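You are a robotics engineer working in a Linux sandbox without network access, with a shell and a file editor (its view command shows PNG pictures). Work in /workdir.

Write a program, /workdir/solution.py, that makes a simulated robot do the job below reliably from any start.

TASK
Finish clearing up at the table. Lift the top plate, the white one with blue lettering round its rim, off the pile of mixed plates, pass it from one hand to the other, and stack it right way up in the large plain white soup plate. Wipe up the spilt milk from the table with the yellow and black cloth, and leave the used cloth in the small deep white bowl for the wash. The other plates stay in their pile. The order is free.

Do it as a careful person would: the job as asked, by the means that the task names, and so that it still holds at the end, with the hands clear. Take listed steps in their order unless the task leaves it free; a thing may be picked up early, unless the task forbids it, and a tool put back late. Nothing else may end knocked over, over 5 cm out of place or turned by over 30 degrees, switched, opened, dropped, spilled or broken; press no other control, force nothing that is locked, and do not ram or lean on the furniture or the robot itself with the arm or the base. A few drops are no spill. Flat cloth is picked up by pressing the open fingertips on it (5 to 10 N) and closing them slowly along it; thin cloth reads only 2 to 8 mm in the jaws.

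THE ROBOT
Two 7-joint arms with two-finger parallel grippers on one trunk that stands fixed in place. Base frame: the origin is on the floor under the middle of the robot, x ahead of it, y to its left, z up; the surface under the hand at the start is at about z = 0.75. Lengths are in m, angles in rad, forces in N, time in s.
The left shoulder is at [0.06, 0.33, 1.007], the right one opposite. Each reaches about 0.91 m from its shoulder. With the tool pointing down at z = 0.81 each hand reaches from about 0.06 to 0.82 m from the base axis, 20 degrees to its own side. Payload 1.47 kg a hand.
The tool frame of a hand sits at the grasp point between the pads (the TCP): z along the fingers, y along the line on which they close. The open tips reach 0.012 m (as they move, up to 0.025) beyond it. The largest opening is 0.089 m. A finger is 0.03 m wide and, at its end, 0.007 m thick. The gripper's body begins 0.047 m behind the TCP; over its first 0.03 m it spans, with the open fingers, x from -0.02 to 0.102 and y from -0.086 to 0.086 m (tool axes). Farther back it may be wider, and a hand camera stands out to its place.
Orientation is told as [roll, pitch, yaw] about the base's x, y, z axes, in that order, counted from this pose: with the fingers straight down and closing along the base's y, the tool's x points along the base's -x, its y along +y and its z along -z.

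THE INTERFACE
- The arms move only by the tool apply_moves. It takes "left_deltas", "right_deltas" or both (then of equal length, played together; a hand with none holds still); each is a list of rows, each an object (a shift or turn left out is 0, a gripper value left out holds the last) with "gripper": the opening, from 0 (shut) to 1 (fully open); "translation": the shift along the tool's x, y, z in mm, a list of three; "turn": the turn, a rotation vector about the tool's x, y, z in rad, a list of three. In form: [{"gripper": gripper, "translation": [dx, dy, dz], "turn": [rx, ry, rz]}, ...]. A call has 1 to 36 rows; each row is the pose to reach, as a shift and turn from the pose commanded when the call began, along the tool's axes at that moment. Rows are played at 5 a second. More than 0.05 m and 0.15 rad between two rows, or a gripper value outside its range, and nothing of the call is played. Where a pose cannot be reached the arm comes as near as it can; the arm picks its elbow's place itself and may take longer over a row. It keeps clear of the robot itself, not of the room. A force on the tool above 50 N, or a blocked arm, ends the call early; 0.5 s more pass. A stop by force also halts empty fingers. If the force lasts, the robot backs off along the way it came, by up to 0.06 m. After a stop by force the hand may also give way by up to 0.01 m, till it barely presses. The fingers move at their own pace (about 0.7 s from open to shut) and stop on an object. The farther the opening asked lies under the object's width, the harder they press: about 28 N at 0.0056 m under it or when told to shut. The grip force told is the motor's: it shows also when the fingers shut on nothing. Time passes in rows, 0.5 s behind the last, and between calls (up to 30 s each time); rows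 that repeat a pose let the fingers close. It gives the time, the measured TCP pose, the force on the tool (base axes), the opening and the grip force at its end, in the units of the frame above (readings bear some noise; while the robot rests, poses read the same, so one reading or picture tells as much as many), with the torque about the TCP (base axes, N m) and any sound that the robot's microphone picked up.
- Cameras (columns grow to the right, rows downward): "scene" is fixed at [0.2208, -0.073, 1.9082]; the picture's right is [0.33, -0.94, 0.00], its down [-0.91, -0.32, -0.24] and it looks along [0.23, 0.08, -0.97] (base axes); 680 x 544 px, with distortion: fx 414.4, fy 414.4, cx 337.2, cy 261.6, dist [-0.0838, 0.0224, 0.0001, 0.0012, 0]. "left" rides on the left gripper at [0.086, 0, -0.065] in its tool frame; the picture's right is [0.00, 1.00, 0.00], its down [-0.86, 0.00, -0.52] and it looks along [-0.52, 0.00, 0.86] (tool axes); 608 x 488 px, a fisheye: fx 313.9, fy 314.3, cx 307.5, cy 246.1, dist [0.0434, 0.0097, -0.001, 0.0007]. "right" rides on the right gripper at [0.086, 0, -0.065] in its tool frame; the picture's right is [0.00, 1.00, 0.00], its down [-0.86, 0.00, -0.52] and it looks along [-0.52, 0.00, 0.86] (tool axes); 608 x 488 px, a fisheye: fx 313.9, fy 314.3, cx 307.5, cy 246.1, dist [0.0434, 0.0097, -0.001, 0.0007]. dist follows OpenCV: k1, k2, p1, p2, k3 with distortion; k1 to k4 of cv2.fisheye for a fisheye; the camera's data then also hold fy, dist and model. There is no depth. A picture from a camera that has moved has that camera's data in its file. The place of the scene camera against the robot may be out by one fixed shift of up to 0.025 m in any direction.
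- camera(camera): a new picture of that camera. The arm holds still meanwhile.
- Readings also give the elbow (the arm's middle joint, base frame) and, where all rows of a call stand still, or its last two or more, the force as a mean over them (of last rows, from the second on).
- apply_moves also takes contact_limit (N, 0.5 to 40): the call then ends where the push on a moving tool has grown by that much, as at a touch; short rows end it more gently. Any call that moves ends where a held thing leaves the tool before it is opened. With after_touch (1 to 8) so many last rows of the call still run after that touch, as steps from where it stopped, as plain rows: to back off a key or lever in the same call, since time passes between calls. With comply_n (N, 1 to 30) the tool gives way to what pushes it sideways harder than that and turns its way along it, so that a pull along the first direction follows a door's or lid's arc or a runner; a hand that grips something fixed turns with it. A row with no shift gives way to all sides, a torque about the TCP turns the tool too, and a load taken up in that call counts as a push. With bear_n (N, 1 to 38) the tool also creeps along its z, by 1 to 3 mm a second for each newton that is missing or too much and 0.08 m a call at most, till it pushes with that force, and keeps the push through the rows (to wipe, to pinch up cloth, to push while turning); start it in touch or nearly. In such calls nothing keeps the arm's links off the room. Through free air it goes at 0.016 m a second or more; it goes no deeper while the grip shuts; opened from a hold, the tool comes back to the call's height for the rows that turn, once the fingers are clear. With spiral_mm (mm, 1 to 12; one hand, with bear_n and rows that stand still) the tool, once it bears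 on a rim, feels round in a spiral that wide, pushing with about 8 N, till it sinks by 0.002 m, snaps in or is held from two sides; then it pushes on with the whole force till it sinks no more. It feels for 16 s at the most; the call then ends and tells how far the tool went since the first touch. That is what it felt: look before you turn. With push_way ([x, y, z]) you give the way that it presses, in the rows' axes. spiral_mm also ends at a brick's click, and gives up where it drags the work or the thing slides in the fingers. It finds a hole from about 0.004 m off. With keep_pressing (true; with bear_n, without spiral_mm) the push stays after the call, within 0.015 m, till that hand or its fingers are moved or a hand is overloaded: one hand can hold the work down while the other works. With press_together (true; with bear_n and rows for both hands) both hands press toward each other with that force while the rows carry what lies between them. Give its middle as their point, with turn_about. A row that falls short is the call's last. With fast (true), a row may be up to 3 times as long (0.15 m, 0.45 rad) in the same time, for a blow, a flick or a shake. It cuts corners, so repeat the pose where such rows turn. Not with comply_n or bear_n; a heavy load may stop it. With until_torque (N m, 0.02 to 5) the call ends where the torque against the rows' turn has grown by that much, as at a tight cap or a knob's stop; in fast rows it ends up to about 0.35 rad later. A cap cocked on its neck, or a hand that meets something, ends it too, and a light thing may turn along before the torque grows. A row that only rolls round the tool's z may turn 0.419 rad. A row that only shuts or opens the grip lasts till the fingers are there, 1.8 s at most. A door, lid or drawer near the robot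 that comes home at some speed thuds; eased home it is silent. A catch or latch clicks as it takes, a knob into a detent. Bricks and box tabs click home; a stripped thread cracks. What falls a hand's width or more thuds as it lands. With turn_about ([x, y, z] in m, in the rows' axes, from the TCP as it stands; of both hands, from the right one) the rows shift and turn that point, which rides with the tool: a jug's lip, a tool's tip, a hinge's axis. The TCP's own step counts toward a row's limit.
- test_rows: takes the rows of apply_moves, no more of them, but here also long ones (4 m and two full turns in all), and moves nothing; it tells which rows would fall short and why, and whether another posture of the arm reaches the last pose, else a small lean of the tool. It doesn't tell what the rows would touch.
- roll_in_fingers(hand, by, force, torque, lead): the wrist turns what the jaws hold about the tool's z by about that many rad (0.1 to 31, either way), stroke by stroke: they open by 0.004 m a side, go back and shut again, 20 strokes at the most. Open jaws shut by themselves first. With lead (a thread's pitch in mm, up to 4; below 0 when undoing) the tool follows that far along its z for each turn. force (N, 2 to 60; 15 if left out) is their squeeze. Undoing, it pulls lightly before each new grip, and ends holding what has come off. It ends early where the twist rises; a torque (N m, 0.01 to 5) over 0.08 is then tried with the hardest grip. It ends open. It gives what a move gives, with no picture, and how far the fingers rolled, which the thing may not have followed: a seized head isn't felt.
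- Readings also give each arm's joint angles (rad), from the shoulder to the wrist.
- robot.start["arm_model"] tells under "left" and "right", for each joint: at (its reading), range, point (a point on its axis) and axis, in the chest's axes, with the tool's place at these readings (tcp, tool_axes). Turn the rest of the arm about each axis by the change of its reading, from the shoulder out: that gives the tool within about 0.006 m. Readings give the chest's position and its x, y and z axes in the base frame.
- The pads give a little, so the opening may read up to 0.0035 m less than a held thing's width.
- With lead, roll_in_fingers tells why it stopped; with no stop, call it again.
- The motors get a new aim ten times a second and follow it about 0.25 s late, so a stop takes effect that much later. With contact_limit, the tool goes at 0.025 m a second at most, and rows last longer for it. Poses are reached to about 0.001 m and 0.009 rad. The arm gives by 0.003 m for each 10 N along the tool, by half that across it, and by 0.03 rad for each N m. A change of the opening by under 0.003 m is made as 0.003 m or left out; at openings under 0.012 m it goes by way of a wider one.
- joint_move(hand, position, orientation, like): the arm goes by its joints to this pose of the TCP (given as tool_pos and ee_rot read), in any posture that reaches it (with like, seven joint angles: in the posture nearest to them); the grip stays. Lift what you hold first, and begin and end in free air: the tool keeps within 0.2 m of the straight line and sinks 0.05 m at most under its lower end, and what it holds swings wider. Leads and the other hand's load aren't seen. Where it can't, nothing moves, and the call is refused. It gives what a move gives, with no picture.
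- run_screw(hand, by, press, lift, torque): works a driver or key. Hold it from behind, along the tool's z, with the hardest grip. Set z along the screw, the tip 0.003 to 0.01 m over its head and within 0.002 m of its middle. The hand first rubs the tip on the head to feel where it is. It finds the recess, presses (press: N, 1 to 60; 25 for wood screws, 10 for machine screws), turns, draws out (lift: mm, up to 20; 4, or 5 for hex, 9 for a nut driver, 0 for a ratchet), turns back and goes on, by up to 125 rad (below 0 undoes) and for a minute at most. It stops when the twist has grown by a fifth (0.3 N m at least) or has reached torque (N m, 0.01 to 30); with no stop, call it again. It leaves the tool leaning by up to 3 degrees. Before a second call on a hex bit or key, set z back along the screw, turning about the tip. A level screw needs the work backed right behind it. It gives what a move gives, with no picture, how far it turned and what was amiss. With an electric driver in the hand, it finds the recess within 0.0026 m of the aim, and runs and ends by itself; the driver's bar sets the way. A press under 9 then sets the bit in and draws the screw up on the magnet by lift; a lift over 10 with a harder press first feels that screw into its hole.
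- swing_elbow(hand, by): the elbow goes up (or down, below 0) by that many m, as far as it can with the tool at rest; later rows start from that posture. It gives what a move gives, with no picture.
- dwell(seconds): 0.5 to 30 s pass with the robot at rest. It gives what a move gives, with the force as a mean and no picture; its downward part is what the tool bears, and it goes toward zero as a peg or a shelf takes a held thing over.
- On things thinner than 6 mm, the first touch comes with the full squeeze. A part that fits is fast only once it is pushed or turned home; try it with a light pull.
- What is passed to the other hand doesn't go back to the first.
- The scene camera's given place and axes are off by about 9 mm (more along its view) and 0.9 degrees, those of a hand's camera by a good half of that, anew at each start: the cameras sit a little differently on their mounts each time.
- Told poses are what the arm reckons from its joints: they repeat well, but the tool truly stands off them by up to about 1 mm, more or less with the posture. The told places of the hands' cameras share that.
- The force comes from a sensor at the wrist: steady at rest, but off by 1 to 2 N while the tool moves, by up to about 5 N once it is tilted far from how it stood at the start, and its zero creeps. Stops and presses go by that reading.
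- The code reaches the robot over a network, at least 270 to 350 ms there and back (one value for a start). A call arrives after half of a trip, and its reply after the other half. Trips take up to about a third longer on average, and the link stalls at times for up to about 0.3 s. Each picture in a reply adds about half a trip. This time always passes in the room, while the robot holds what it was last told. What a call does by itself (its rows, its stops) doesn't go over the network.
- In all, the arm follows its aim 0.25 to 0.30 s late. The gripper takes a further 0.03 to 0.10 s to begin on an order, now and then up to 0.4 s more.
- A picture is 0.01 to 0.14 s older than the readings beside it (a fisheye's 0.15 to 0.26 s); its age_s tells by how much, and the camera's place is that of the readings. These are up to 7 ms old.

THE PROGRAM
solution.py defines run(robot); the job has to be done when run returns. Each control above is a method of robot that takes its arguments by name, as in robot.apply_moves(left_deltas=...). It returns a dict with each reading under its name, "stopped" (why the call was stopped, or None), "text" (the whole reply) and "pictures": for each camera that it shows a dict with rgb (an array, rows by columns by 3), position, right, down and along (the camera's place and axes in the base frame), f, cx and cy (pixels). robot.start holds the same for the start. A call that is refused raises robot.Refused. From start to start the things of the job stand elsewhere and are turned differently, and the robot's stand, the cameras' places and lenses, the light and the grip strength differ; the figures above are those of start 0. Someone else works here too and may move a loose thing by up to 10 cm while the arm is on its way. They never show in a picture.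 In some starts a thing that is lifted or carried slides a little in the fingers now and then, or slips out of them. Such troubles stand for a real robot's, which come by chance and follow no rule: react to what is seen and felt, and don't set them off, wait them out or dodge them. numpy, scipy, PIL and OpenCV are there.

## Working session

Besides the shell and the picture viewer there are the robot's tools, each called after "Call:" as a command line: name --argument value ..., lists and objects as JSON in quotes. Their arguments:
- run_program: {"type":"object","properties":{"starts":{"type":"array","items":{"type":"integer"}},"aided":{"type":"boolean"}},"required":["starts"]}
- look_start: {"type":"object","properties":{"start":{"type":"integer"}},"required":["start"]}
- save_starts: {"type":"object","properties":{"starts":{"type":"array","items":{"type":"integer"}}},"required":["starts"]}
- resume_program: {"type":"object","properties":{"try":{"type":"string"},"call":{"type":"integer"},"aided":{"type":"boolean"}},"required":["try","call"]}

Start 0 reads:
time_s: 0.0
left_tool_pos: [0.3418, 0.6148, 1.0876]
left_ee_rot: [0.0, 0.0, 0.0]
left_force: [0.0, 0.0, 0.0]
left_torque: [0.0, 0.0, 0.0]
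left_grip_width: 0.0887
left_gripper_force: 0.0
left_joint angles: [-0.949, -0.265, 0.134, 1.967, 0.037, 1.436, 2.318]
left_elbow: [0.0498, 0.3039, 1.303]
right_tool_pos: [0.438, -0.1496, 1.0629]
right_ee_rot: [0.0, -0.001, -0.002]
right_force: [0.0, 0.0, 0.0]
right_torque: [0.0, 0.0, 0.0]
right_grip_width: 0.0887
right_gripper_force: 0.0
right_joint angles: [1.508, -0.361, -0.895, 1.976, -0.284, 1.405, -2.447]
right_elbow: [0.0962, -0.4052, 1.2929]
chest position: [-0.0001, 0.0, 1.0071]
chest axes: [[1.0, -0.0002, 0.0], [0.0002, 1.0, 0.0], [0.0, 0.0, 1.0]]
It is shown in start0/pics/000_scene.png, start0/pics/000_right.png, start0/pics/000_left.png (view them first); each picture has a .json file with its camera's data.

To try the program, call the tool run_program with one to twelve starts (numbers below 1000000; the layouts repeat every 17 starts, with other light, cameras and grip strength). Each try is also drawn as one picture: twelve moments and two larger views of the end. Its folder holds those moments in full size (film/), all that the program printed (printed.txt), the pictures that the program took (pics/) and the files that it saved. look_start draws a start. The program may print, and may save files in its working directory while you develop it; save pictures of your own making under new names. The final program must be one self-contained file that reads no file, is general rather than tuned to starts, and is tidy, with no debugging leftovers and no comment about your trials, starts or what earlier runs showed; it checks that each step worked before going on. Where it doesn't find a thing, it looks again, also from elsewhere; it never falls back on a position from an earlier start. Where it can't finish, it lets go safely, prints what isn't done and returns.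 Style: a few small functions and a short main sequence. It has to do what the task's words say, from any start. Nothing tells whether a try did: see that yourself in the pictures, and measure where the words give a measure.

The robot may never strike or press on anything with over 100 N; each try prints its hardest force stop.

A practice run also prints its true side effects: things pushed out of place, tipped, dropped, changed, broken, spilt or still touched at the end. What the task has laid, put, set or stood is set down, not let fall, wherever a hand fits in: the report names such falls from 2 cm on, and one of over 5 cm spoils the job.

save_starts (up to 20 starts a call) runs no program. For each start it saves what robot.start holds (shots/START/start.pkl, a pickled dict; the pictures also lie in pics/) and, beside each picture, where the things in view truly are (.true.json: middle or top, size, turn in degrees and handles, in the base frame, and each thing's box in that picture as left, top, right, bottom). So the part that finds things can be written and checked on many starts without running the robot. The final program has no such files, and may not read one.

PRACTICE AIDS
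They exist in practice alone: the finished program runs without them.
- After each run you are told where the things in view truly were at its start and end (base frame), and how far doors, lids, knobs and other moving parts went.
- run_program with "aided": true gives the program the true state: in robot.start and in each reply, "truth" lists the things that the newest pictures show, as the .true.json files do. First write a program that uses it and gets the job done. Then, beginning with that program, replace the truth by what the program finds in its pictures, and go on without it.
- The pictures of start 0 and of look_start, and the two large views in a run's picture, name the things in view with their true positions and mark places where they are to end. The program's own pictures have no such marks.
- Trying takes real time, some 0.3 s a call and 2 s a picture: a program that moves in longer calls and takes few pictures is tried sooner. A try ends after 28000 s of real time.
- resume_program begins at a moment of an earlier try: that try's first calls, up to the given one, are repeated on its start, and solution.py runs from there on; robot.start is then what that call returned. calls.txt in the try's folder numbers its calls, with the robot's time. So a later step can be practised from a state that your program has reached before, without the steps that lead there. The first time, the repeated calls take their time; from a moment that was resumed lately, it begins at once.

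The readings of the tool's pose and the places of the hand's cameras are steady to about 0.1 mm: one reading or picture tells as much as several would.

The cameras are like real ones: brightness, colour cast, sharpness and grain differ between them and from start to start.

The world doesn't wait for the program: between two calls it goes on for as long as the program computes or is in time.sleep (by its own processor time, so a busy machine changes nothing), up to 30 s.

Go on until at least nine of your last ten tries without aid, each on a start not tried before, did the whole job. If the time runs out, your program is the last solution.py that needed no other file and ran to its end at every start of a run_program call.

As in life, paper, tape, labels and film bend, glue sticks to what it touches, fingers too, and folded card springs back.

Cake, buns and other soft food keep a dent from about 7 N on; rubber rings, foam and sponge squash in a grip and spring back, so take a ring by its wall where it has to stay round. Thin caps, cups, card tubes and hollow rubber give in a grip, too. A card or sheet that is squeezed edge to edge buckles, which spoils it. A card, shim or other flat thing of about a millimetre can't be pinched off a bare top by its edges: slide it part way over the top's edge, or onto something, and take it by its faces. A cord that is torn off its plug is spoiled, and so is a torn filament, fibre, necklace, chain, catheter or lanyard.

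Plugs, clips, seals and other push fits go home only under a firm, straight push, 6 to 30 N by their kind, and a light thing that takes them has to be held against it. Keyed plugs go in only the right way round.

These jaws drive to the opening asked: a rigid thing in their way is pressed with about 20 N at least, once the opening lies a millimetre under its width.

```bash
cd /workdir; ls -laR . | head -50; cat start0/pics/*.json; nproc; free -g; python3 -c "import cv2, scipy, numpy; print(cv2.__version__, scipy.__version__, numpy.__version__)"; pip list 2>/dev/null
```

```text
.:
total 16
drwxr-xr-x  4 agent agent 4096 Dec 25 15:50 .
drwxr-xr-x 22 root  root  4096 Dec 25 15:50 ..
drwxr-xr-x  2 agent agent 4096 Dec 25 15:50 pics
drwxr-xr-x  3 agent agent 4096 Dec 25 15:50 start0

./pics:
total 8
drwxr-xr-x 2 agent agent 4096 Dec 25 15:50 .
drwxr-xr-x 4 agent agent 4096 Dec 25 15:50 ..

./start0:
total 12
drwxr-xr-x 3 agent agent 4096 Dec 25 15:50 .
drwxr-xr-x 4 agent agent 4096 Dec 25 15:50 ..
drwxr-xr-x 2 agent agent 4096 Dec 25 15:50 pics

./start0/pics:
total 1348
drwxr-xr-x 2 agent agent   4096 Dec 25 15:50 .
drwxr-xr-x 3 agent agent   4096 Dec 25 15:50 ..
-rw-r--r-- 1 agent agent    268 Jan  1  1970 000_left.json
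-rw-r--r-- 1 agent agent 421805 Jan  1  1970 000_left.png
-rw-r--r-- 1 agent agent    273 Jan  1  1970 000_right.json
-rw-r--r-- 1 agent agent 354249 Jan  1  1970 000_right.png
-rw-r--r-- 1 agent agent    276 Jan  1  1970 000_scene.json
-rw-r--r-- 1 agent agent 579113 Jan  1  1970 000_scene.png
{"position": [0.2556, 0.6143, 1.1519], "right": [0.001, 1.0, -0.0016], "down": [0.8564, -0.0, 0.5163], "along": [0.5163, -0.0018, -0.8564], "f": 313.9, "cx": 307.5, "cy": 246.1, "fy": 314.3, "dist": [0.0434, 0.0097, -0.001, 0.0007], "model": "fisheye", "age_s": 0.238}{"position": [0.3506, -0.1496, 1.1285], "right": [0.0021, 1.0, -0.0012], "down": [0.8558, -0.0012, 0.5173], "along": [0.5173, -0.0021, -0.8558], "f": 313.9, "cx": 307.5, "cy": 246.1, "fy": 314.3, "dist": [0.0434, 0.0097, -0.001, 0.0007], "model": "fisheye", "age_s": 0.175}{"position": [0.2208, -0.073, 1.9082], "right": [0.3348, -0.9423, 0.0], "down": [-0.9145, -0.3249, -0.2413], "along": [0.2274, 0.0808, -0.9704], "f": 414.4, "cx": 337.2, "cy": 261.6, "fy": 414.4, "dist": [-0.0838, 0.0224, 0.0001, 0.0012, 0], "model": "radial", "age_s": 0.078}2
               total        used        free      shared  buff/cache   available
Mem:               3           0           3           0           0           3
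Swap:              0           0           0
4.12.0 1.16.1 2.3.5
```

View /workdir/start0/pics/000_scene.png

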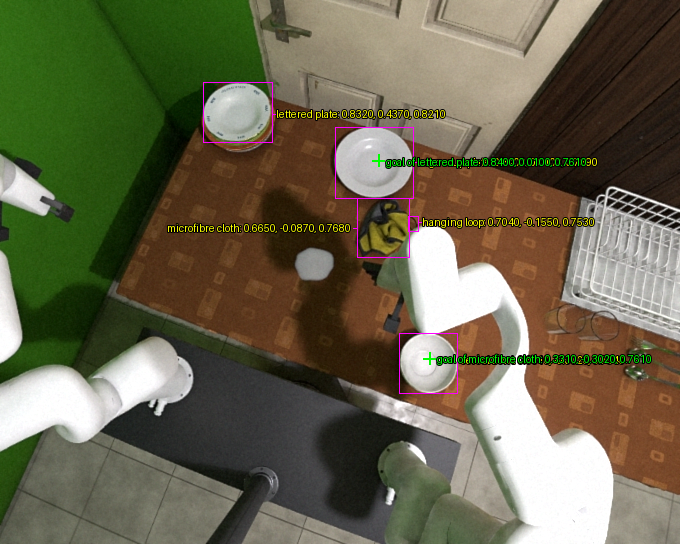

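View /workdir/start0/pics/000_right.png

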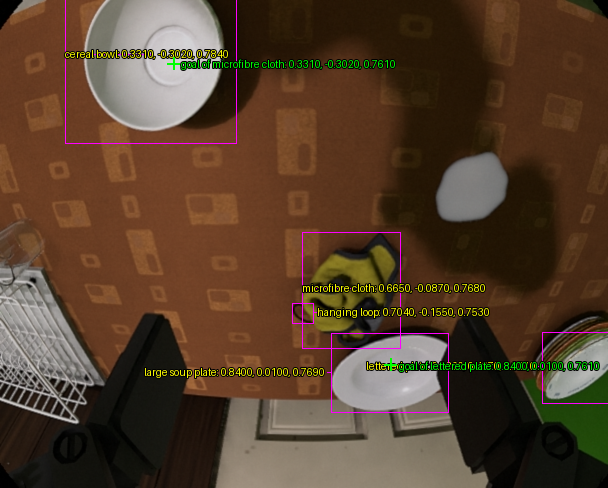

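View /workdir/start0/pics/000_left.png

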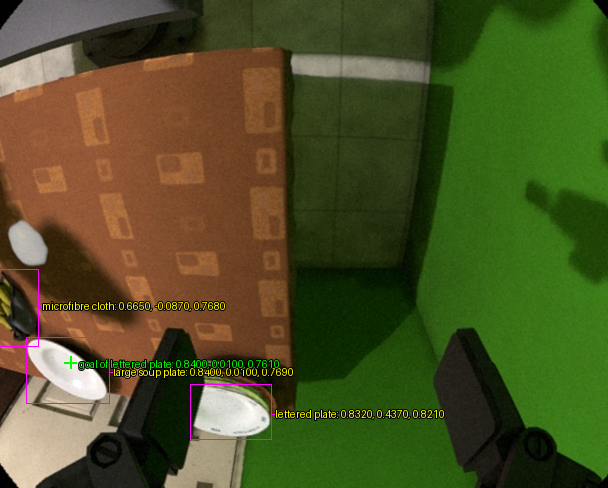

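Call:
save_starts --starts '[0,1,2,3,4,5,6,7,8,9,10,11,12,13,14,15,16]'

```text
shots/0: start.pkl, pics/000_scene.true.json, pics/000_right.true.json, pics/000_left.true.json
shots/1: start.pkl, pics/000_scene.true.json, pics/000_right.true.json, pics/000_left.true.json
shots/2: start.pkl, pics/000_scene.true.json, pics/000_right.true.json, pics/000_left.true.json
shots/3: start.pkl, pics/000_scene.true.json, pics/000_right.true.json, pics/000_left.true.json
shots/4: start.pkl, pics/000_scene.true.json, pics/000_right.true.json, pics/000_left.true.json
shots/5: start.pkl, pics/000_scene.true.json, pics/000_right.true.json, pics/000_left.true.json
shots/6: start.pkl, pics/000_scene.true.json, pics/000_right.true.json, pics/000_left.true.json
shots/7: start.pkl, pics/000_scene.true.json, pics/000_right.true.json, pics/000_left.true.json
shots/8: start.pkl, pics/000_scene.true.json, pics/000_right.true.json, pics/000_left.true.json
shots/9: start.pkl, pics/000_scene.true.json, pics/000_right.true.json, pics/000_left.true.json
shots/10: start.pkl, pics/000_scene.true.json, pics/000_right.true.json, pics/000_left.true.json
shots/11: start.pkl, pics/000_scene.true.json, pics/000_right.true.json, pics/000_left.true.json
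shots/12: start.pkl, pics/000_scene.true.json, pics/000_right.true.json, pics/000_left.true.json
shots/13: start.pkl, pics/000_scene.true.json, pics/000_right.true.json, pics/000_left.true.json
shots/14: start.pkl, pics/000_scene.true.json, pics/000_right.true.json, pics/000_left.true.json
shots/15: start.pkl, pics/000_scene.true.json, pics/000_right.true.json, pics/000_left.true.json
shots/16: start.pkl, pics/000_scene.true.json, pics/000_right.true.json, pics/000_left.true.json
```

```bash
cd /workdir; ls -R shots/0; cat shots/0/pics/000_scene.true.json; echo; python3 -c "
import pickle, numpy as np
d=pickle.load(open('shots/0/start.pkl','rb'))
for k,v in d.items():
    if k=='pictures':
        for c,p in v.items(): print(c,{a:(b.shape if a=='rgb' else b) for a,b in p.items()})
    else: print(k,':',v)
"
```

```text
shots/0:
pics
start.pkl

shots/0/pics:
000_left.json
000_left.png
000_left.true.json
000_right.json
000_right.png
000_right.true.json
000_scene.json
000_scene.png
000_scene.true.json
{"time_s": 0.0, "things": [{"name": "lettered plate", "centre": [0.832, 0.437, 0.821], "size": [0.204, 0.204, 0.035], "yaw": -90.0, "tilt": 0, "foot_top_z": [0.803, 0.839], "box": [203, 82, 272, 142]}, {"name": "large soup plate", "centre": [0.84, 0.01, 0.769], "size": [0.233, 0.233, 0.038], "yaw": 160.0, "tilt": 0, "foot_top_z": [0.75, 0.788], "box": [335, 127, 413, 198]}, {"name": "microfibre cloth", "centre": [0.665, -0.087, 0.768], "corners": [[0.749, -0.08, 0.758], [0.59, -0.027, 0.768], [0.556, -0.054, 0.755], [0.656, -0.157, 0.777]], "top_z": 0.8, "own_corners": [[0.556, -0.054, 0.755], [0.665, -0.09, 0.753], [0.713, -0.127, 0.753], [0.667, -0.09, 0.791]], "lies_open": 0.31, "box": [357, 198, 409, 257]}, {"name": "cereal bowl", "centre": [0.331, -0.302, 0.784], "size":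 [0.15, 0.148, 0.068], "yaw": -108.0, "tilt": 0, "foot_top_z": [0.75, 0.818], "box": [399, 333, 457, 393]}, {"name": "hanging loop", "centre": [0.704, -0.155, 0.753], "corners": [[0.722, -0.141, 0.754], [0.719, -0.133, 0.756], [0.684, -0.164, 0.752], [0.699, -0.172, 0.752]], "top_z": 0.756, "box": [408, 216, 418, 231]}]}
stopped : None
text : time_s: 0.0
left_tool_pos: [0.3418, 0.6148, 1.0876]
left_ee_rot: [0.0, 0.0, 0.0]
left_force: [0.0, 0.0, 0.0]
left_torque: [0.0, 0.0, 0.0]
left_grip_width: 0.0887
left_gripper_force: 0.0
left_joint angles: [-0.949, -0.265, 0.134, 1.967, 0.037, 1.436, 2.318]
left_elbow: [0.0498, 0.3039, 1.303]
right_tool_pos: [0.438, -0.1496, 1.0629]
right_ee_rot: [0.0, -0.001, -0.002]
right_force: [0.0, 0.0, 0.0]
right_torque: [0.0, 0.0, 0.0]
right_grip_width: 0.0887
right_gripper_force: 0.0
right_joint angles: [1.508, -0.361, -0.895, 1.976, -0.284, 1.405, -2.447]
right_elbow: [0.0962, -0.4052, 1.2929]
chest position: [-0.0001, 0.0, 1.0071]
chest axes: [[1.0, -0.0002, 0.0], [0.0002, 1.0, 0.0], [0.0, 0.0, 1.0]]
time_s : 0.0
left_tool_pos : [0.3418, 0.6148, 1.0876]
left_ee_rot : [0.0, 0.0, 0.0]
left_force : [0.0, 0.0, 0.0]
left_torque : [0.0, 0.0, 0.0]
left_grip_width : 0.0887
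left_gripper_force : 0.0
left_joint angles : [-0.949, -0.265, 0.134, 1.967, 0.037, 1.436, 2.318]
left_elbow : [0.0498, 0.3039, 1.303]
right_tool_pos : [0.438, -0.1496, 1.0629]
right_ee_rot : [0.0, -0.001, -0.002]
right_force : [0.0, 0.0, 0.0]
right_torque : [0.0, 0.0, 0.0]
right_grip_width : 0.0887
right_gripper_force : 0.0
right_joint angles : [1.508, -0.361, -0.895, 1.976, -0.284, 1.405, -2.447]
right_elbow : [0.0962, -0.4052, 1.2929]
chest position : [-0.0001, 0.0, 1.0071]
chest axes : [[1.0, -0.0002, 0.0], [0.0002, 1.0, 0.0], [0.0, 0.0, 1.0]]
scene {'position': array([ 0.2208, -0.073 ,  1.9082]), 'right': array([ 0.3348, -0.9423,  0.    ]), 'down': array([-0.9145, -0.3249, -0.2413]), 'along': array([ 0.2274,  0.0808, -0.9704]), 'f': 414.4, 'cx': 337.2, 'cy': 261.6, 'fy': 414.4, 'dist': array([-0.0838,  0.0224,  0.0001,  0.0012,  0.    ]), 'model': 'radial', 'age_s': 0.078, 'rgb': (544, 680, 3)}
right {'position': array([ 0.3506, -0.1496,  1.1285]), 'right': array([ 0.0021,  1.    , -0.0012]), 'down': array([ 0.8558, -0.0012,  0.5173]), 'along': array([ 0.5173, -0.0021, -0.8558]), 'f': 313.9, 'cx': 307.5, 'cy': 246.1, 'fy': 314.3, 'dist': array([ 0.0434,  0.0097, -0.001 ,  0.0007]), 'model': 'fisheye', 'age_s': 0.175, 'rgb': (488, 608, 3)}
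left {'position': array([0.2556, 0.6143, 1.1519]), 'right': array([ 0.001 ,  1.    , -0.0016]), 'down': array([ 0.8564, -0.    ,  0.5163]), 'along': array([ 0.5163, -0.0018, -0.8564]), 'f': 313.9, 'cx': 307.5, 'cy': 246.1, 'fy': 314.3, 'dist': array([ 0.0434,  0.0097, -0.001 ,  0.0007]), 'model': 'fisheye', 'age_s': 0.238, 'rgb': (488, 608, 3)}
arm_model : {'left': {'at': [-0.94946, -0.26512, 0.13474, 1.96768, 0.03613, 1.4371, 2.31762], 'range': [[-3.05433, 3.05433], [-2.02458, 2.05949], [-3.05433, 3.05433], [-0.05236, 3.15905], [-3.05433, 3.05433], [-1.65806, 3.10669], [-3.05433, 3.05433]], 'point': [[0.06, 0.33, 0.0], [0.06, 0.33, 0.0], [0.0153, 0.2676, 0.2828], [0.0503, 0.3043, 0.2964], [0.2898, 0.5592, 0.3274], [0.2898, 0.5592, 0.3274], [0.3415, 0.6149, 0.2304]], 'axis': [[0.0, 0.0, -1.0], [-0.8131, 0.5821, 0.0], [0.1525, 0.2131, -0.9651], [-0.7303, 0.6822, 0.0352], [-0.6731, -0.7274, 0.1335], [-0.7341, 0.6791, -0.0007], [-0.0004, 0.0006, 1.0]], 'slides': [False, False, False, False, False, False, False], 'tcp': [0.3415, 0.6148, 0.0806], 'tool_axes': [[-1.0, -0.0003, -0.0004], [-0.0003, 1.0, -0.0006], [0.0004, -0.0006, -1.0]]}, 'right': {'at': [1.50831, -0.36128, -0.89535, 1.97519, -0.28449, 1.40429, -2.44695], 'range': [[-3.05433, 3.05433], [-2.02458, 2.05949], [-3.05433, 3.05433], [-0.05236, 3.15905], [-3.05433, 3.05433], [-1.65806, 3.10669], [-3.05433, 3.05433]], 'point': [[0.06, -0.33, 0.0], [0.06, -0.33, 0.0], [0.0535, -0.4334, 0.2741], [0.0963, -0.4053, 0.2857], [0.3794, -0.1981, 0.3026], [0.3794, -0.1981, 0.3026], [0.4379, -0.1495, 0.2057]], 'axis': [[0.0, 0.0, 1.0], [-0.998, 0.0625, 0.0], [-0.0221, -0.3528, 0.9354], [-0.5784, 0.7677, 0.2759], [0.7583, 0.6307, -0.1649], [-0.6395, 0.7688, -0.001], [0.0012, -0.0002, -1.0]], 'slides': [False, False, False, False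, False, False, False], 'tcp': [0.4381, -0.1495, 0.0559], 'tool_axes': [[-1.0, 0.0007, -0.0012], [0.0007, 1.0, -0.0002], [0.0012, -0.0002, -1.0]]}}
```

```bash
cd /workdir; mkdir -p dev; python3 -c "
import pickle, numpy as np, cv2
ims=[]
for s in range(17):
    d=pickle.load(open(f'shots/{s}/start.pkl','rb'))
    im=d['pictures']['scene']['rgb'][:,:,::-1].copy()
    cv2.putText(im,str(s),(10,30),0,1,(0,0,255),2)
    ims.append(cv2.resize(im,(680,544)))
ims.append(np.zeros_like(ims[0]))
for k in range(3):
    g=ims[k*6:k*6+6]
    cv2.imwrite(f'dev/m{k}.png',np.vstack([np.hstack(g[:3]),np.hstack(g[3:])]))
"
```

```text
(no output)
```

View /workdir/dev/m0.png

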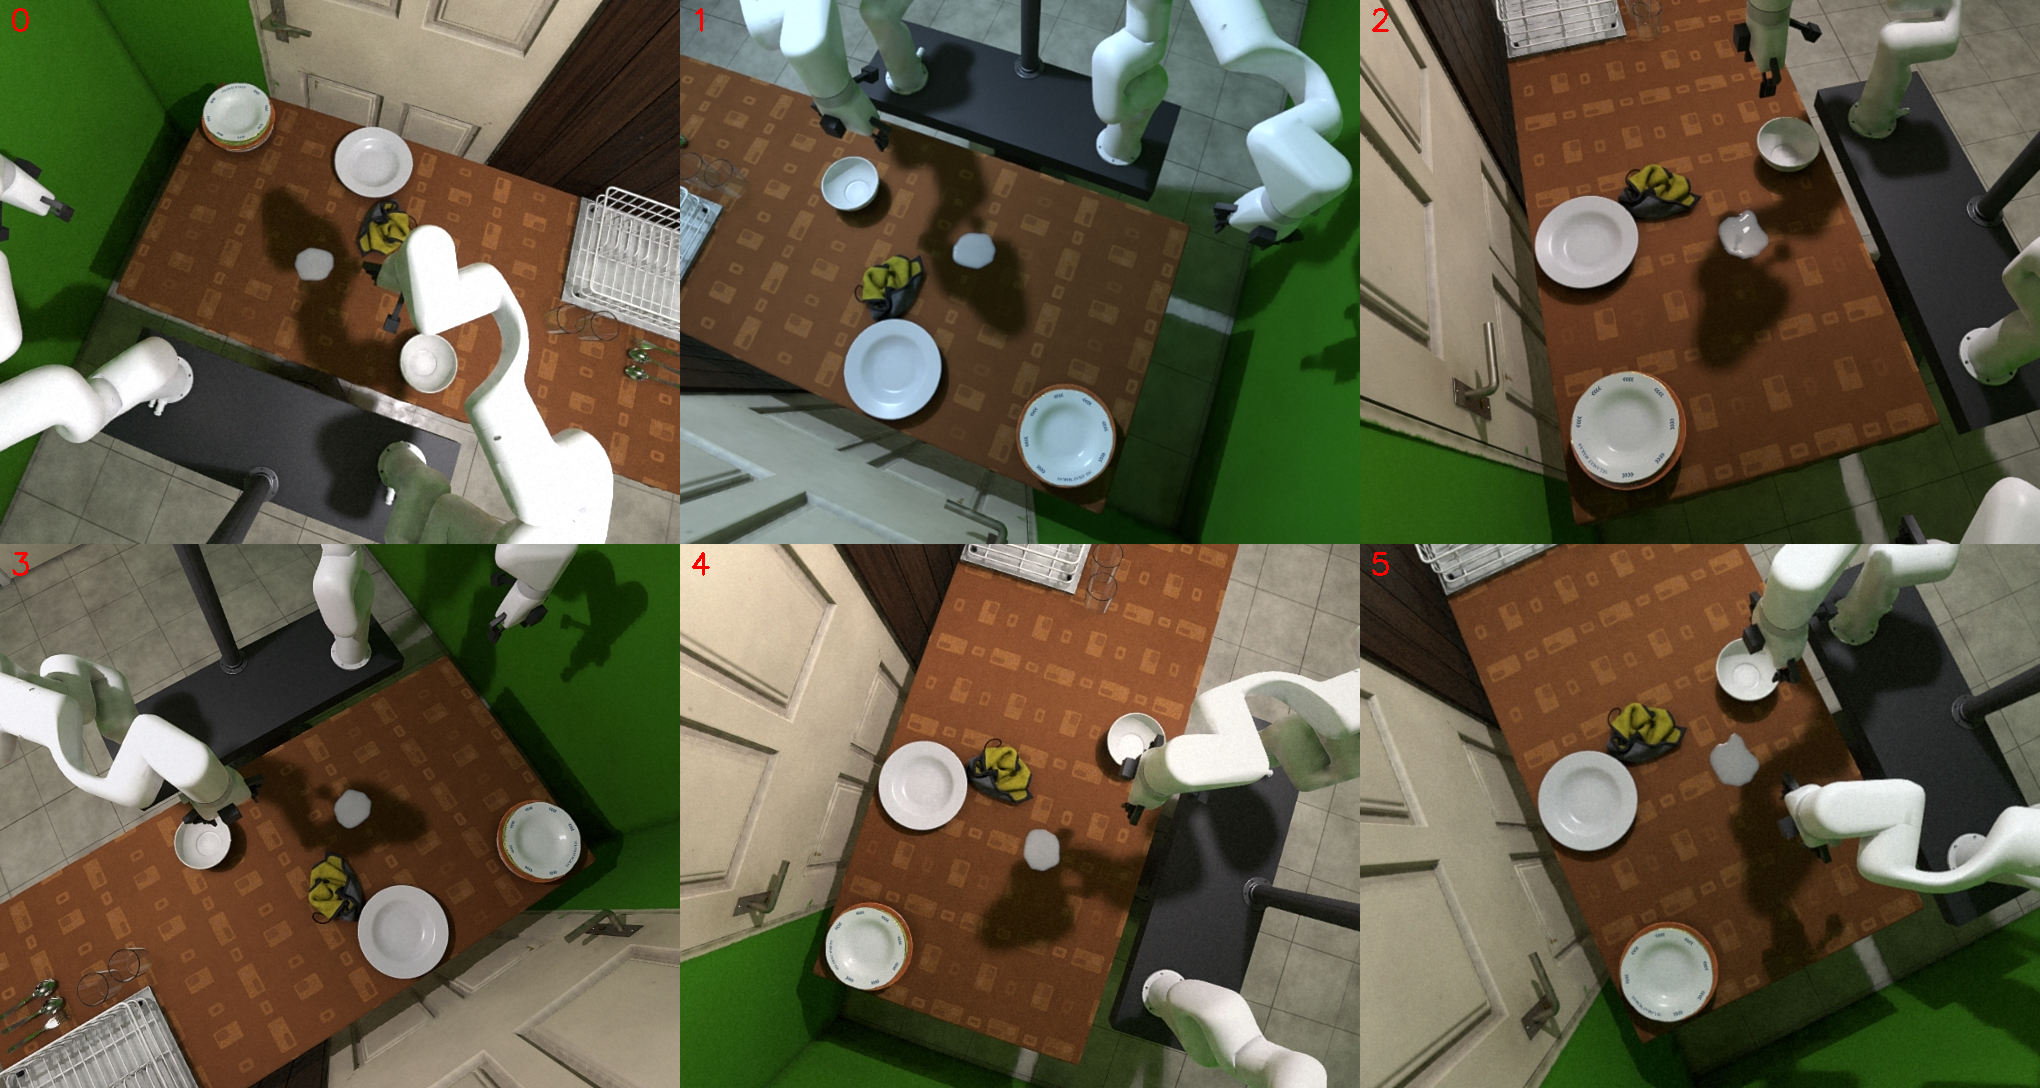

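View /workdir/dev/m1.png

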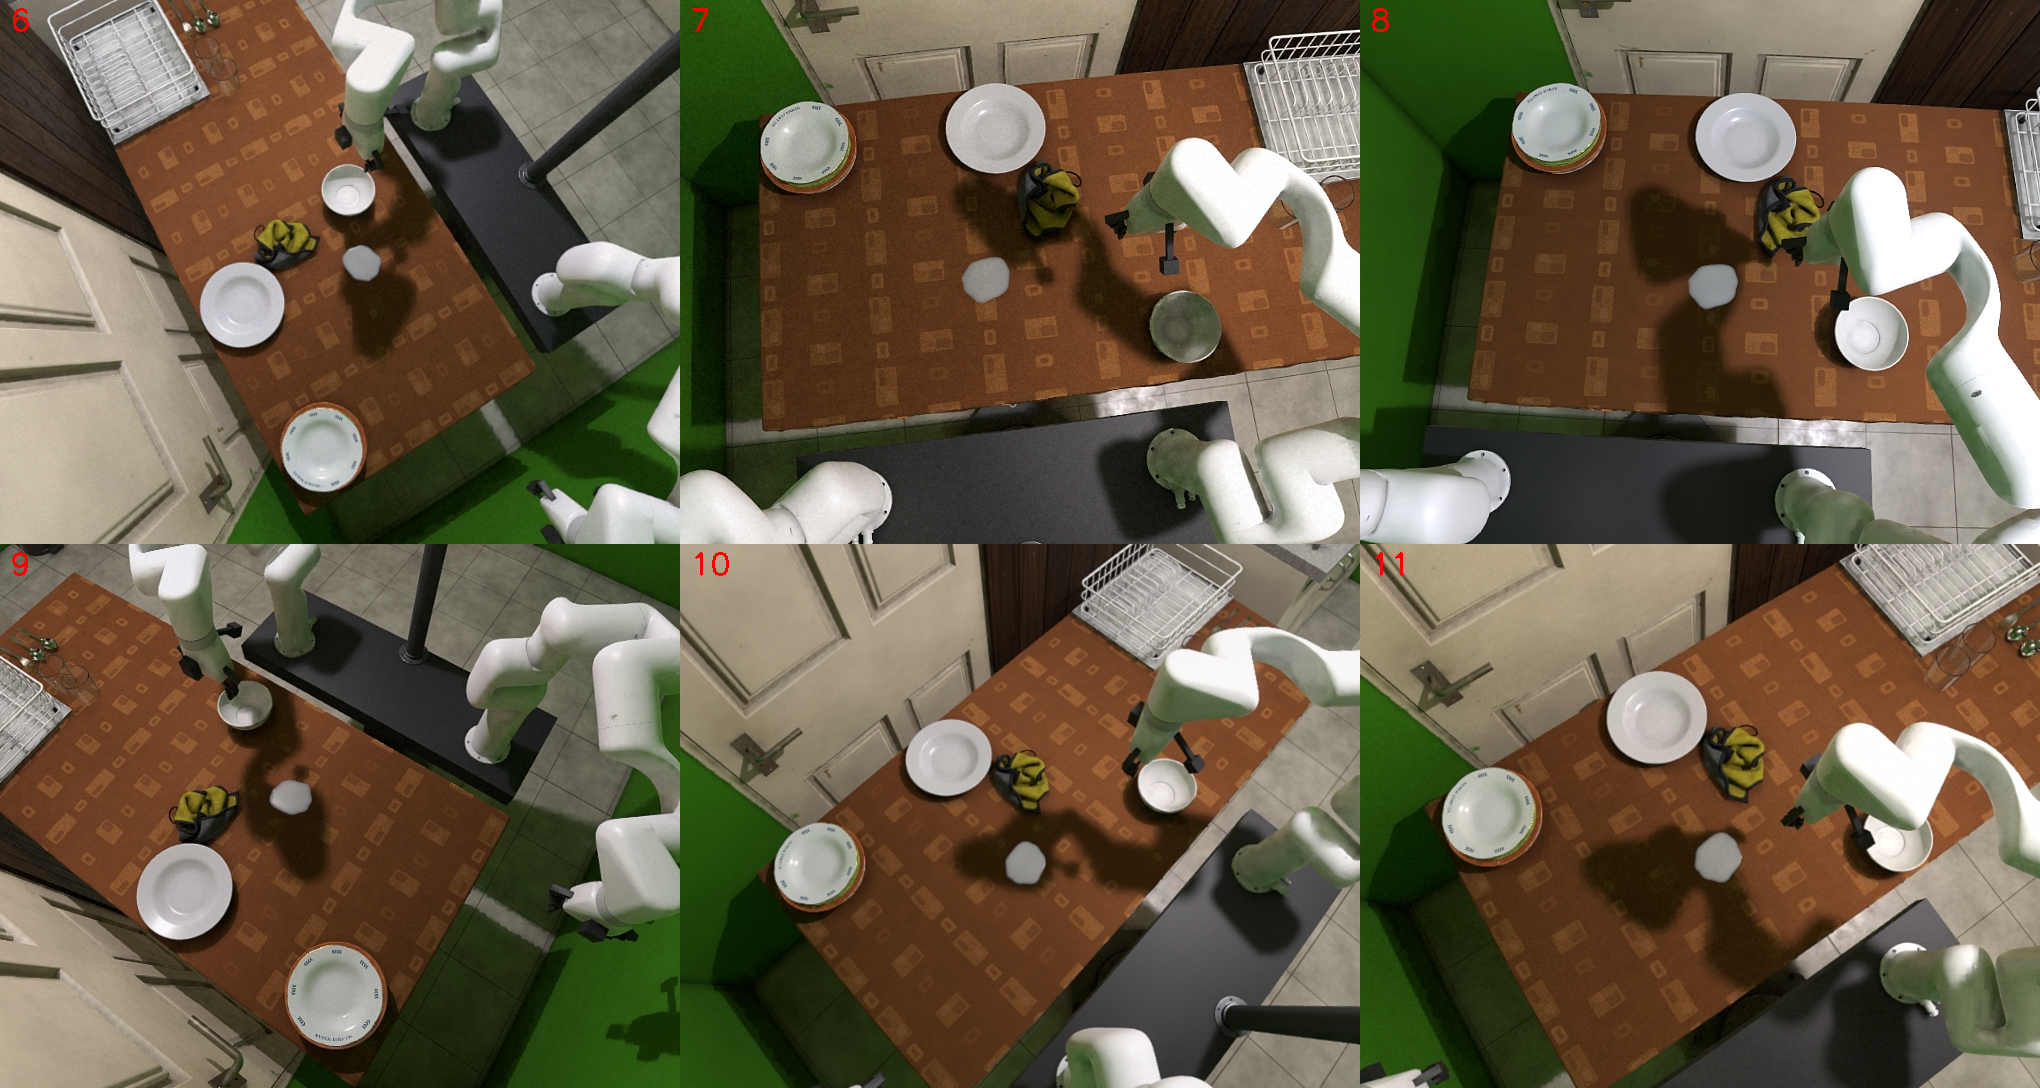

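View /workdir/dev/m2.png

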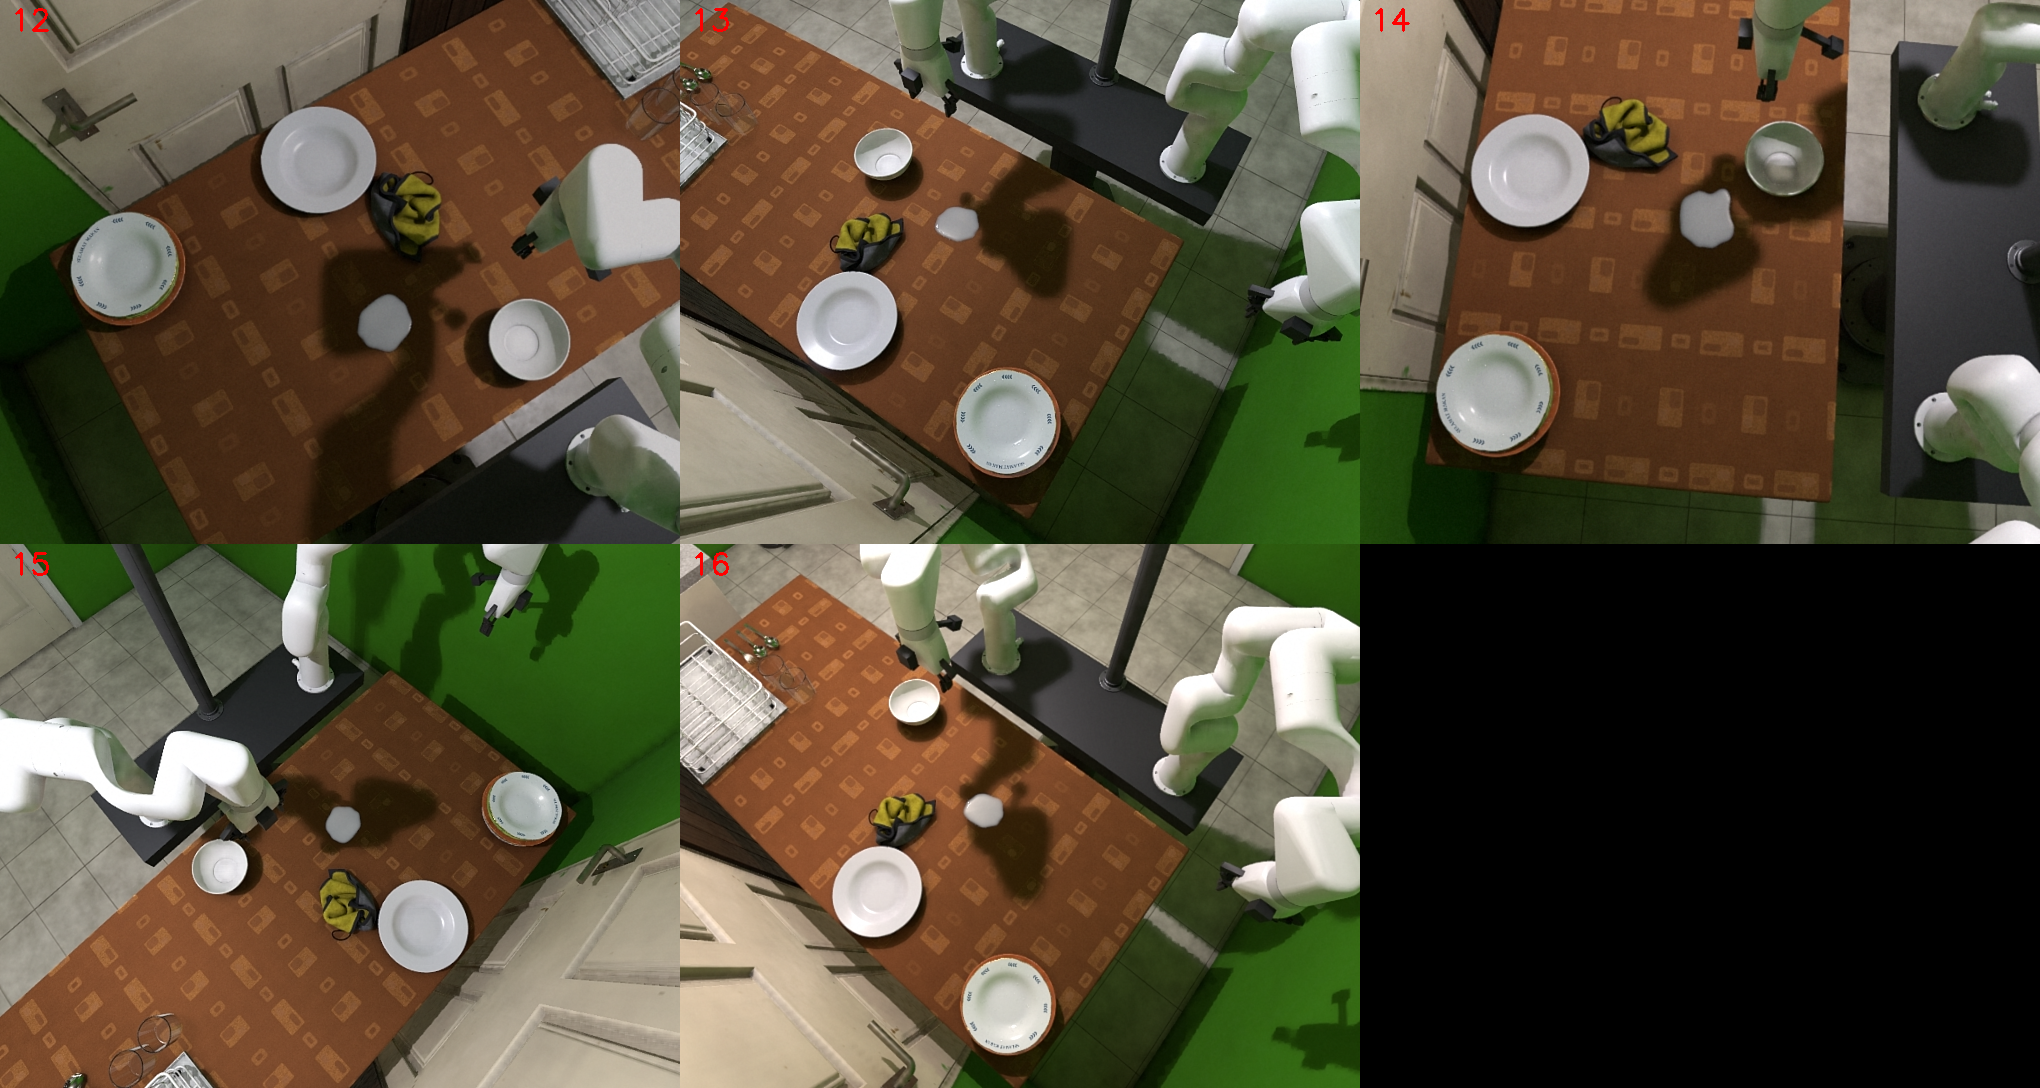

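```bash
cd /workdir; python3 -c "
import pickle, json, numpy as np
for s in range(17):
    d=pickle.load(open(f'shots/{s}/start.pkl','rb'))
    T={}
    for c in ['scene','left','right']:
        for t in json.load(open(f'shots/{s}/pics/000_{c}.true.json'))['things']:
            T[t['name']]=t
    print(s,'L',d['left_tool_pos'],'R',d['right_tool_pos'],'cam',d['pictures']['scene']['position'], d['chest position'])
    for n,t in T.items():
        if n=='hanging loop': continue
        print('    ',n,t['centre'],t.get('size'),t.get('foot_top_z'),t.get('top_z'),t.get('lies_open'),t.get('tilt'))
"
```

```text
0 L [0.3418, 0.6148, 1.0876] R [0.438, -0.1496, 1.0629] cam [ 0.2208 -0.073   1.9082] [-0.0001, 0.0, 1.0071]
     lettered plate [0.832, 0.437, 0.821] [0.204, 0.204, 0.035] [0.803, 0.839] None None 0
     large soup plate [0.84, 0.01, 0.769] [0.233, 0.233, 0.038] [0.75, 0.788] None None 0
     microfibre cloth [0.665, -0.087, 0.768] None None 0.8 0.31 None
     cereal bowl [0.331, -0.302, 0.784] [0.15, 0.148, 0.068] [0.75, 0.818] None None 0
1 L [0.3412, 0.6151, 1.0326] R [0.4314, -0.1695, 1.0724] cam [0.7724 0.3082 1.8868] [0.0, 0.0001, 1.0071]
     lettered plate [0.832, 0.437, 0.821] [0.204, 0.204, 0.035] [0.803, 0.839] None None 0
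     large soup plate [0.84, 0.01, 0.769] [0.233, 0.233, 0.038] [0.75, 0.788] None None 0
     microfibre cloth [0.665, -0.087, 0.768] None None 0.8 0.31 None
     cereal bowl [0.455, -0.288, 0.784] [0.15, 0.148, 0.068] [0.75, 0.818] None None 0
2 L [0.482, 0.6268, 1.0467] R [0.4266, -0.2579, 1.0719] cam [0.7332 0.471  1.9029] [0.0, 0.0001, 1.007]
     lettered plate [0.832, 0.287, 0.821] [0.204, 0.204, 0.035] [0.803, 0.839] None None 0
     large soup plate [0.84, -0.14, 0.769] [0.233, 0.233, 0.038] [0.75, 0.788] None None 0
     microfibre cloth [0.665, -0.237, 0.768] None None 0.8 0.31 None
     cereal bowl [0.326, -0.264, 0.784] [0.15, 0.148, 0.068] [0.75, 0.818] None None 0
3 L [0.3431, 0.6129, 1.0] R [0.423, -0.1863, 1.0676] cam [ 0.719  -0.0862  1.9298] [-0.0002, 0.0001, 1.007]
     lettered plate [0.832, 0.437, 0.821] [0.204, 0.204, 0.035] [0.803, 0.839] None None 0
     large soup plate [0.84, 0.01, 0.769] [0.233, 0.233, 0.038] [0.75, 0.788] None None 0
     microfibre cloth [0.665, -0.087, 0.768] None None 0.8 0.31 None
     cereal bowl [0.377, -0.32, 0.784] [0.15, 0.148, 0.068] [0.75, 0.818] None None 0
4 L [0.3386, 0.6178, 0.9956] R [0.3753, -0.1129, 1.0782] cam [0.5749 0.0479 1.9595] [-0.0001, -0.0002, 1.007]
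     lettered plate [0.832, 0.437, 0.821] [0.204, 0.204, 0.035] [0.803, 0.839] None None 0
     large soup plate [0.84, 0.01, 0.769] [0.233, 0.233, 0.038] [0.75, 0.788] None None 0
     microfibre cloth [0.665, -0.087, 0.768] None None 0.8 0.31 None
     cereal bowl [0.352, -0.267, 0.784] [0.15, 0.148, 0.068] [0.75, 0.818] None None 0
5 L [0.4606, 0.0447, 1.0005] R [0.3903, -0.2491, 1.0591] cam [0.6557 0.0035 1.8854] [0.0, -0.0, 1.0071]
     lettered plate [0.832, 0.237, 0.821] [0.204, 0.204, 0.035] [0.803, 0.839] None None 0
     large soup plate [0.84, -0.19, 0.769] [0.233, 0.233, 0.038] [0.75, 0.788] None None 0
     microfibre cloth [0.665, -0.287, 0.768] None None 0.8 0.31 None
     cereal bowl [0.374, -0.306, 0.784] [0.15, 0.148, 0.068] [0.75, 0.818] None None 0
6 L [0.4569, 0.6602, 0.9863] R [0.4092, -0.2156, 1.0522] cam [0.6599 0.1261 1.9396] [-0.0, -0.0002, 1.007]
     lettered plate [0.832, 0.337, 0.821] [0.204, 0.204, 0.035] [0.803, 0.839] None None 0
     large soup plate [0.84, -0.09, 0.769] [0.233, 0.233, 0.038] [0.75, 0.788] None None 0
     microfibre cloth [0.665, -0.187, 0.768] None None 0.8 0.31 None
     cereal bowl [0.428, -0.218, 0.784] [0.15, 0.148, 0.068] [0.75, 0.818] None None 0
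7 L [0.4541, 0.6638, 1.0036] R [0.4919, -0.2759, 1.0207] cam [0.2181 0.0076 1.9531] [-0.0002, 0.0, 1.0069]
     lettered plate [0.832, 0.387, 0.821] [0.204, 0.204, 0.035] [0.803, 0.839] None None 0
     large soup plate [0.84, -0.04, 0.769] [0.233, 0.233, 0.038] [0.75, 0.788] None None 0
     microfibre cloth [0.665, -0.137, 0.768] None None 0.8 0.31 None
     cereal bowl [0.327, -0.378, 0.784] [0.15, 0.148, 0.068] [0.75, 0.818] None None 0
8 L [0.5126, 0.5779, 1.0127] R [0.4883, -0.3158, 1.0014] cam [ 0.2075 -0.1273  1.8634] [0.0001, 0.0001, 1.0069]
     lettered plate [0.832, 0.237, 0.821] [0.204, 0.204, 0.035] [0.803, 0.839] None None 0
     large soup plate [0.84, -0.19, 0.769] [0.233, 0.233, 0.038] [0.75, 0.788] None None 0
     microfibre cloth [0.665, -0.287, 0.768] None None 0.8 0.31 None
     cereal bowl [0.391, -0.449, 0.784] [0.15, 0.148, 0.068] [0.75, 0.818] None None 0
9 L [0.4631, 0.6522, 0.9794] R [0.44, -0.243, 1.0244] cam [0.8221 0.3322 1.8986] [0.0001, -0.0001, 1.0071]
     lettered plate [0.832, 0.337, 0.821] [0.204, 0.204, 0.035] [0.803, 0.839] None None 0
     large soup plate [0.84, -0.09, 0.769] [0.233, 0.233, 0.038] [0.75, 0.788] None None 0
     microfibre cloth [0.665, -0.187, 0.768] None None 0.8 0.31 None
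     cereal bowl [0.358, -0.274, 0.784] [0.15, 0.148, 0.068] [0.75, 0.818] None None 0
10 L [0.343, 0.6135, 1.0651] R [0.4181, -0.198, 1.0566] cam [0.2638 0.2926 1.9123] [0.0001, 0.0001, 1.0069]
     lettered plate [0.832, 0.437, 0.821] [0.204, 0.204, 0.035] [0.803, 0.839] None None 0
     large soup plate [0.84, 0.01, 0.769] [0.233, 0.233, 0.038] [0.75, 0.788] None None 0
     microfibre cloth [0.665, -0.087, 0.768] None None 0.8 0.31 None
     cereal bowl [0.364, -0.315, 0.784] [0.15, 0.148, 0.068] [0.75, 0.818] None None 0
11 L [0.4134, 0.5187, 1.0214] R [0.4382, -0.29, 1.0319] cam [0.3484 0.015  1.9406] [-0.0, 0.0001, 1.0071]
     lettered plate [0.832, 0.237, 0.821] [0.204, 0.204, 0.035] [0.803, 0.839] None None 0
     large soup plate [0.84, -0.19, 0.769] [0.233, 0.233, 0.038] [0.75, 0.788] None None 0
     microfibre cloth [0.665, -0.287, 0.768] None None 0.8 0.31 None
     cereal bowl [0.31, -0.465, 0.784] [0.15, 0.148, 0.068] [0.75, 0.818] None None 0
12 L [0.4051, 0.533, 1.0465] R [0.4563, -0.3992, 0.9776] cam [0.3971 0.0518 1.953 ] [0.0001, -0.0001, 1.0069]
     lettered plate [0.832, 0.238, 0.821] [0.204, 0.204, 0.035] [0.803, 0.839] None None 0
     large soup plate [0.84, -0.19, 0.769] [0.233, 0.233, 0.038] [0.75, 0.788] None None 0
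     microfibre cloth [0.665, -0.286, 0.768] None None 0.8 0.31 None
     cereal bowl [0.322, -0.329, 0.784] [0.15, 0.148, 0.068] [0.75, 0.818] None None 0
13 L [0.4835, 0.6254, 0.9968] R [0.4179, -0.1989, 1.0129] cam [0.9199 0.3366 1.8439] [0.0001, 0.0001, 1.0069]
     lettered plate [0.882, 0.287, 0.821] [0.204, 0.204, 0.035] [0.803, 0.839] None None 0
     large soup plate [0.89, -0.14, 0.769] [0.233, 0.233, 0.038] [0.75, 0.788] None None 0
     microfibre cloth [0.715, -0.237, 0.768] None None 0.8 0.31 None
     cereal bowl [0.5, -0.333, 0.784] [0.15, 0.148, 0.068] [0.75, 0.818] None None 0
14 L [0.4489, 0.6695, 1.0015] R [0.4563, -0.2257, 0.9967] cam [0.5226 0.3249 1.9882] [0.0, 0.0002, 1.007]
     lettered plate [0.882, 0.337, 0.821] [0.204, 0.204, 0.035] [0.803, 0.839] None None 0
     large soup plate [0.89, -0.09, 0.769] [0.233, 0.233, 0.038] [0.75, 0.788] None None 0
     microfibre cloth [0.715, -0.187, 0.768] None None 0.8 0.31 None
     cereal bowl [0.402, -0.143, 0.784] [0.15, 0.148, 0.068] [0.75, 0.818] None None 0
15 L [0.4464, 0.6721, 1.0213] R [0.4319, -0.1667, 1.0513] cam [ 0.7394 -0.2463  1.884 ] [0.0, 0.0, 1.007]
     lettered plate [0.832, 0.387, 0.821] [0.204, 0.204, 0.035] [0.803, 0.839] None None 0
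     large soup plate [0.84, -0.04, 0.769] [0.233, 0.233, 0.038] [0.75, 0.788] None None 0
     microfibre cloth [0.665, -0.137, 0.768] None None 0.8 0.31 None
     cereal bowl [0.356, -0.308, 0.784] [0.15, 0.148, 0.068] [0.75, 0.818] None None 0
16 L [0.382, 0.5683, 1.0564] R [0.3981, -0.2371, 1.0881] cam [0.7431 0.29   1.8928] [-0.0, -0.0001, 1.0071]
     lettered plate [0.832, 0.337, 0.821] [0.204, 0.204, 0.035] [0.803, 0.839] None None 0
     large soup plate [0.84, -0.09, 0.769] [0.233, 0.233, 0.038] [0.75, 0.788] None None 0
     microfibre cloth [0.665, -0.187, 0.768] None None 0.8 0.31 None
     cereal bowl [0.378, -0.392, 0.784] [0.15, 0.148, 0.068] [0.75, 0.818] None None 0
```

```bash
cd /workdir; python3 -c "
import pickle, numpy as np, cv2, json
ims=[]
for s,c in [(0,'left'),(0,'right'),(0,'scene'),(5,'left'),(12,'right'),(7,'scene'),(8,'left'),(10,'scene')]:
    d=pickle.load(open(f'shots/{s}/start.pkl','rb'))
    im=d['pictures'][c]['rgb'][:,:,::-1].copy()
    T=[t for t in json.load(open(f'shots/{s}/pics/000_{c}.true.json'))['things'] if t['name']=='lettered plate']
    if not T: ims.append(np.zeros((480,480,3),np.uint8)); continue
    b=T[0]['box']; cx,cy=(b[0]+b[2])//2,(b[1]+b[3])//2
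    im=cv2.copyMakeBorder(im,80,80,80,80,0)
    ims.append(cv2.resize(im[cy+80-70:cy+80+70,cx+80-70:cx+80+70],(480,480),interpolation=cv2.INTER_CUBIC))
cv2.imwrite('dev/a.png',np.vstack([np.hstack(ims[:4]),np.hstack(ims[4:])]))
"
```

```text
(no output)
```

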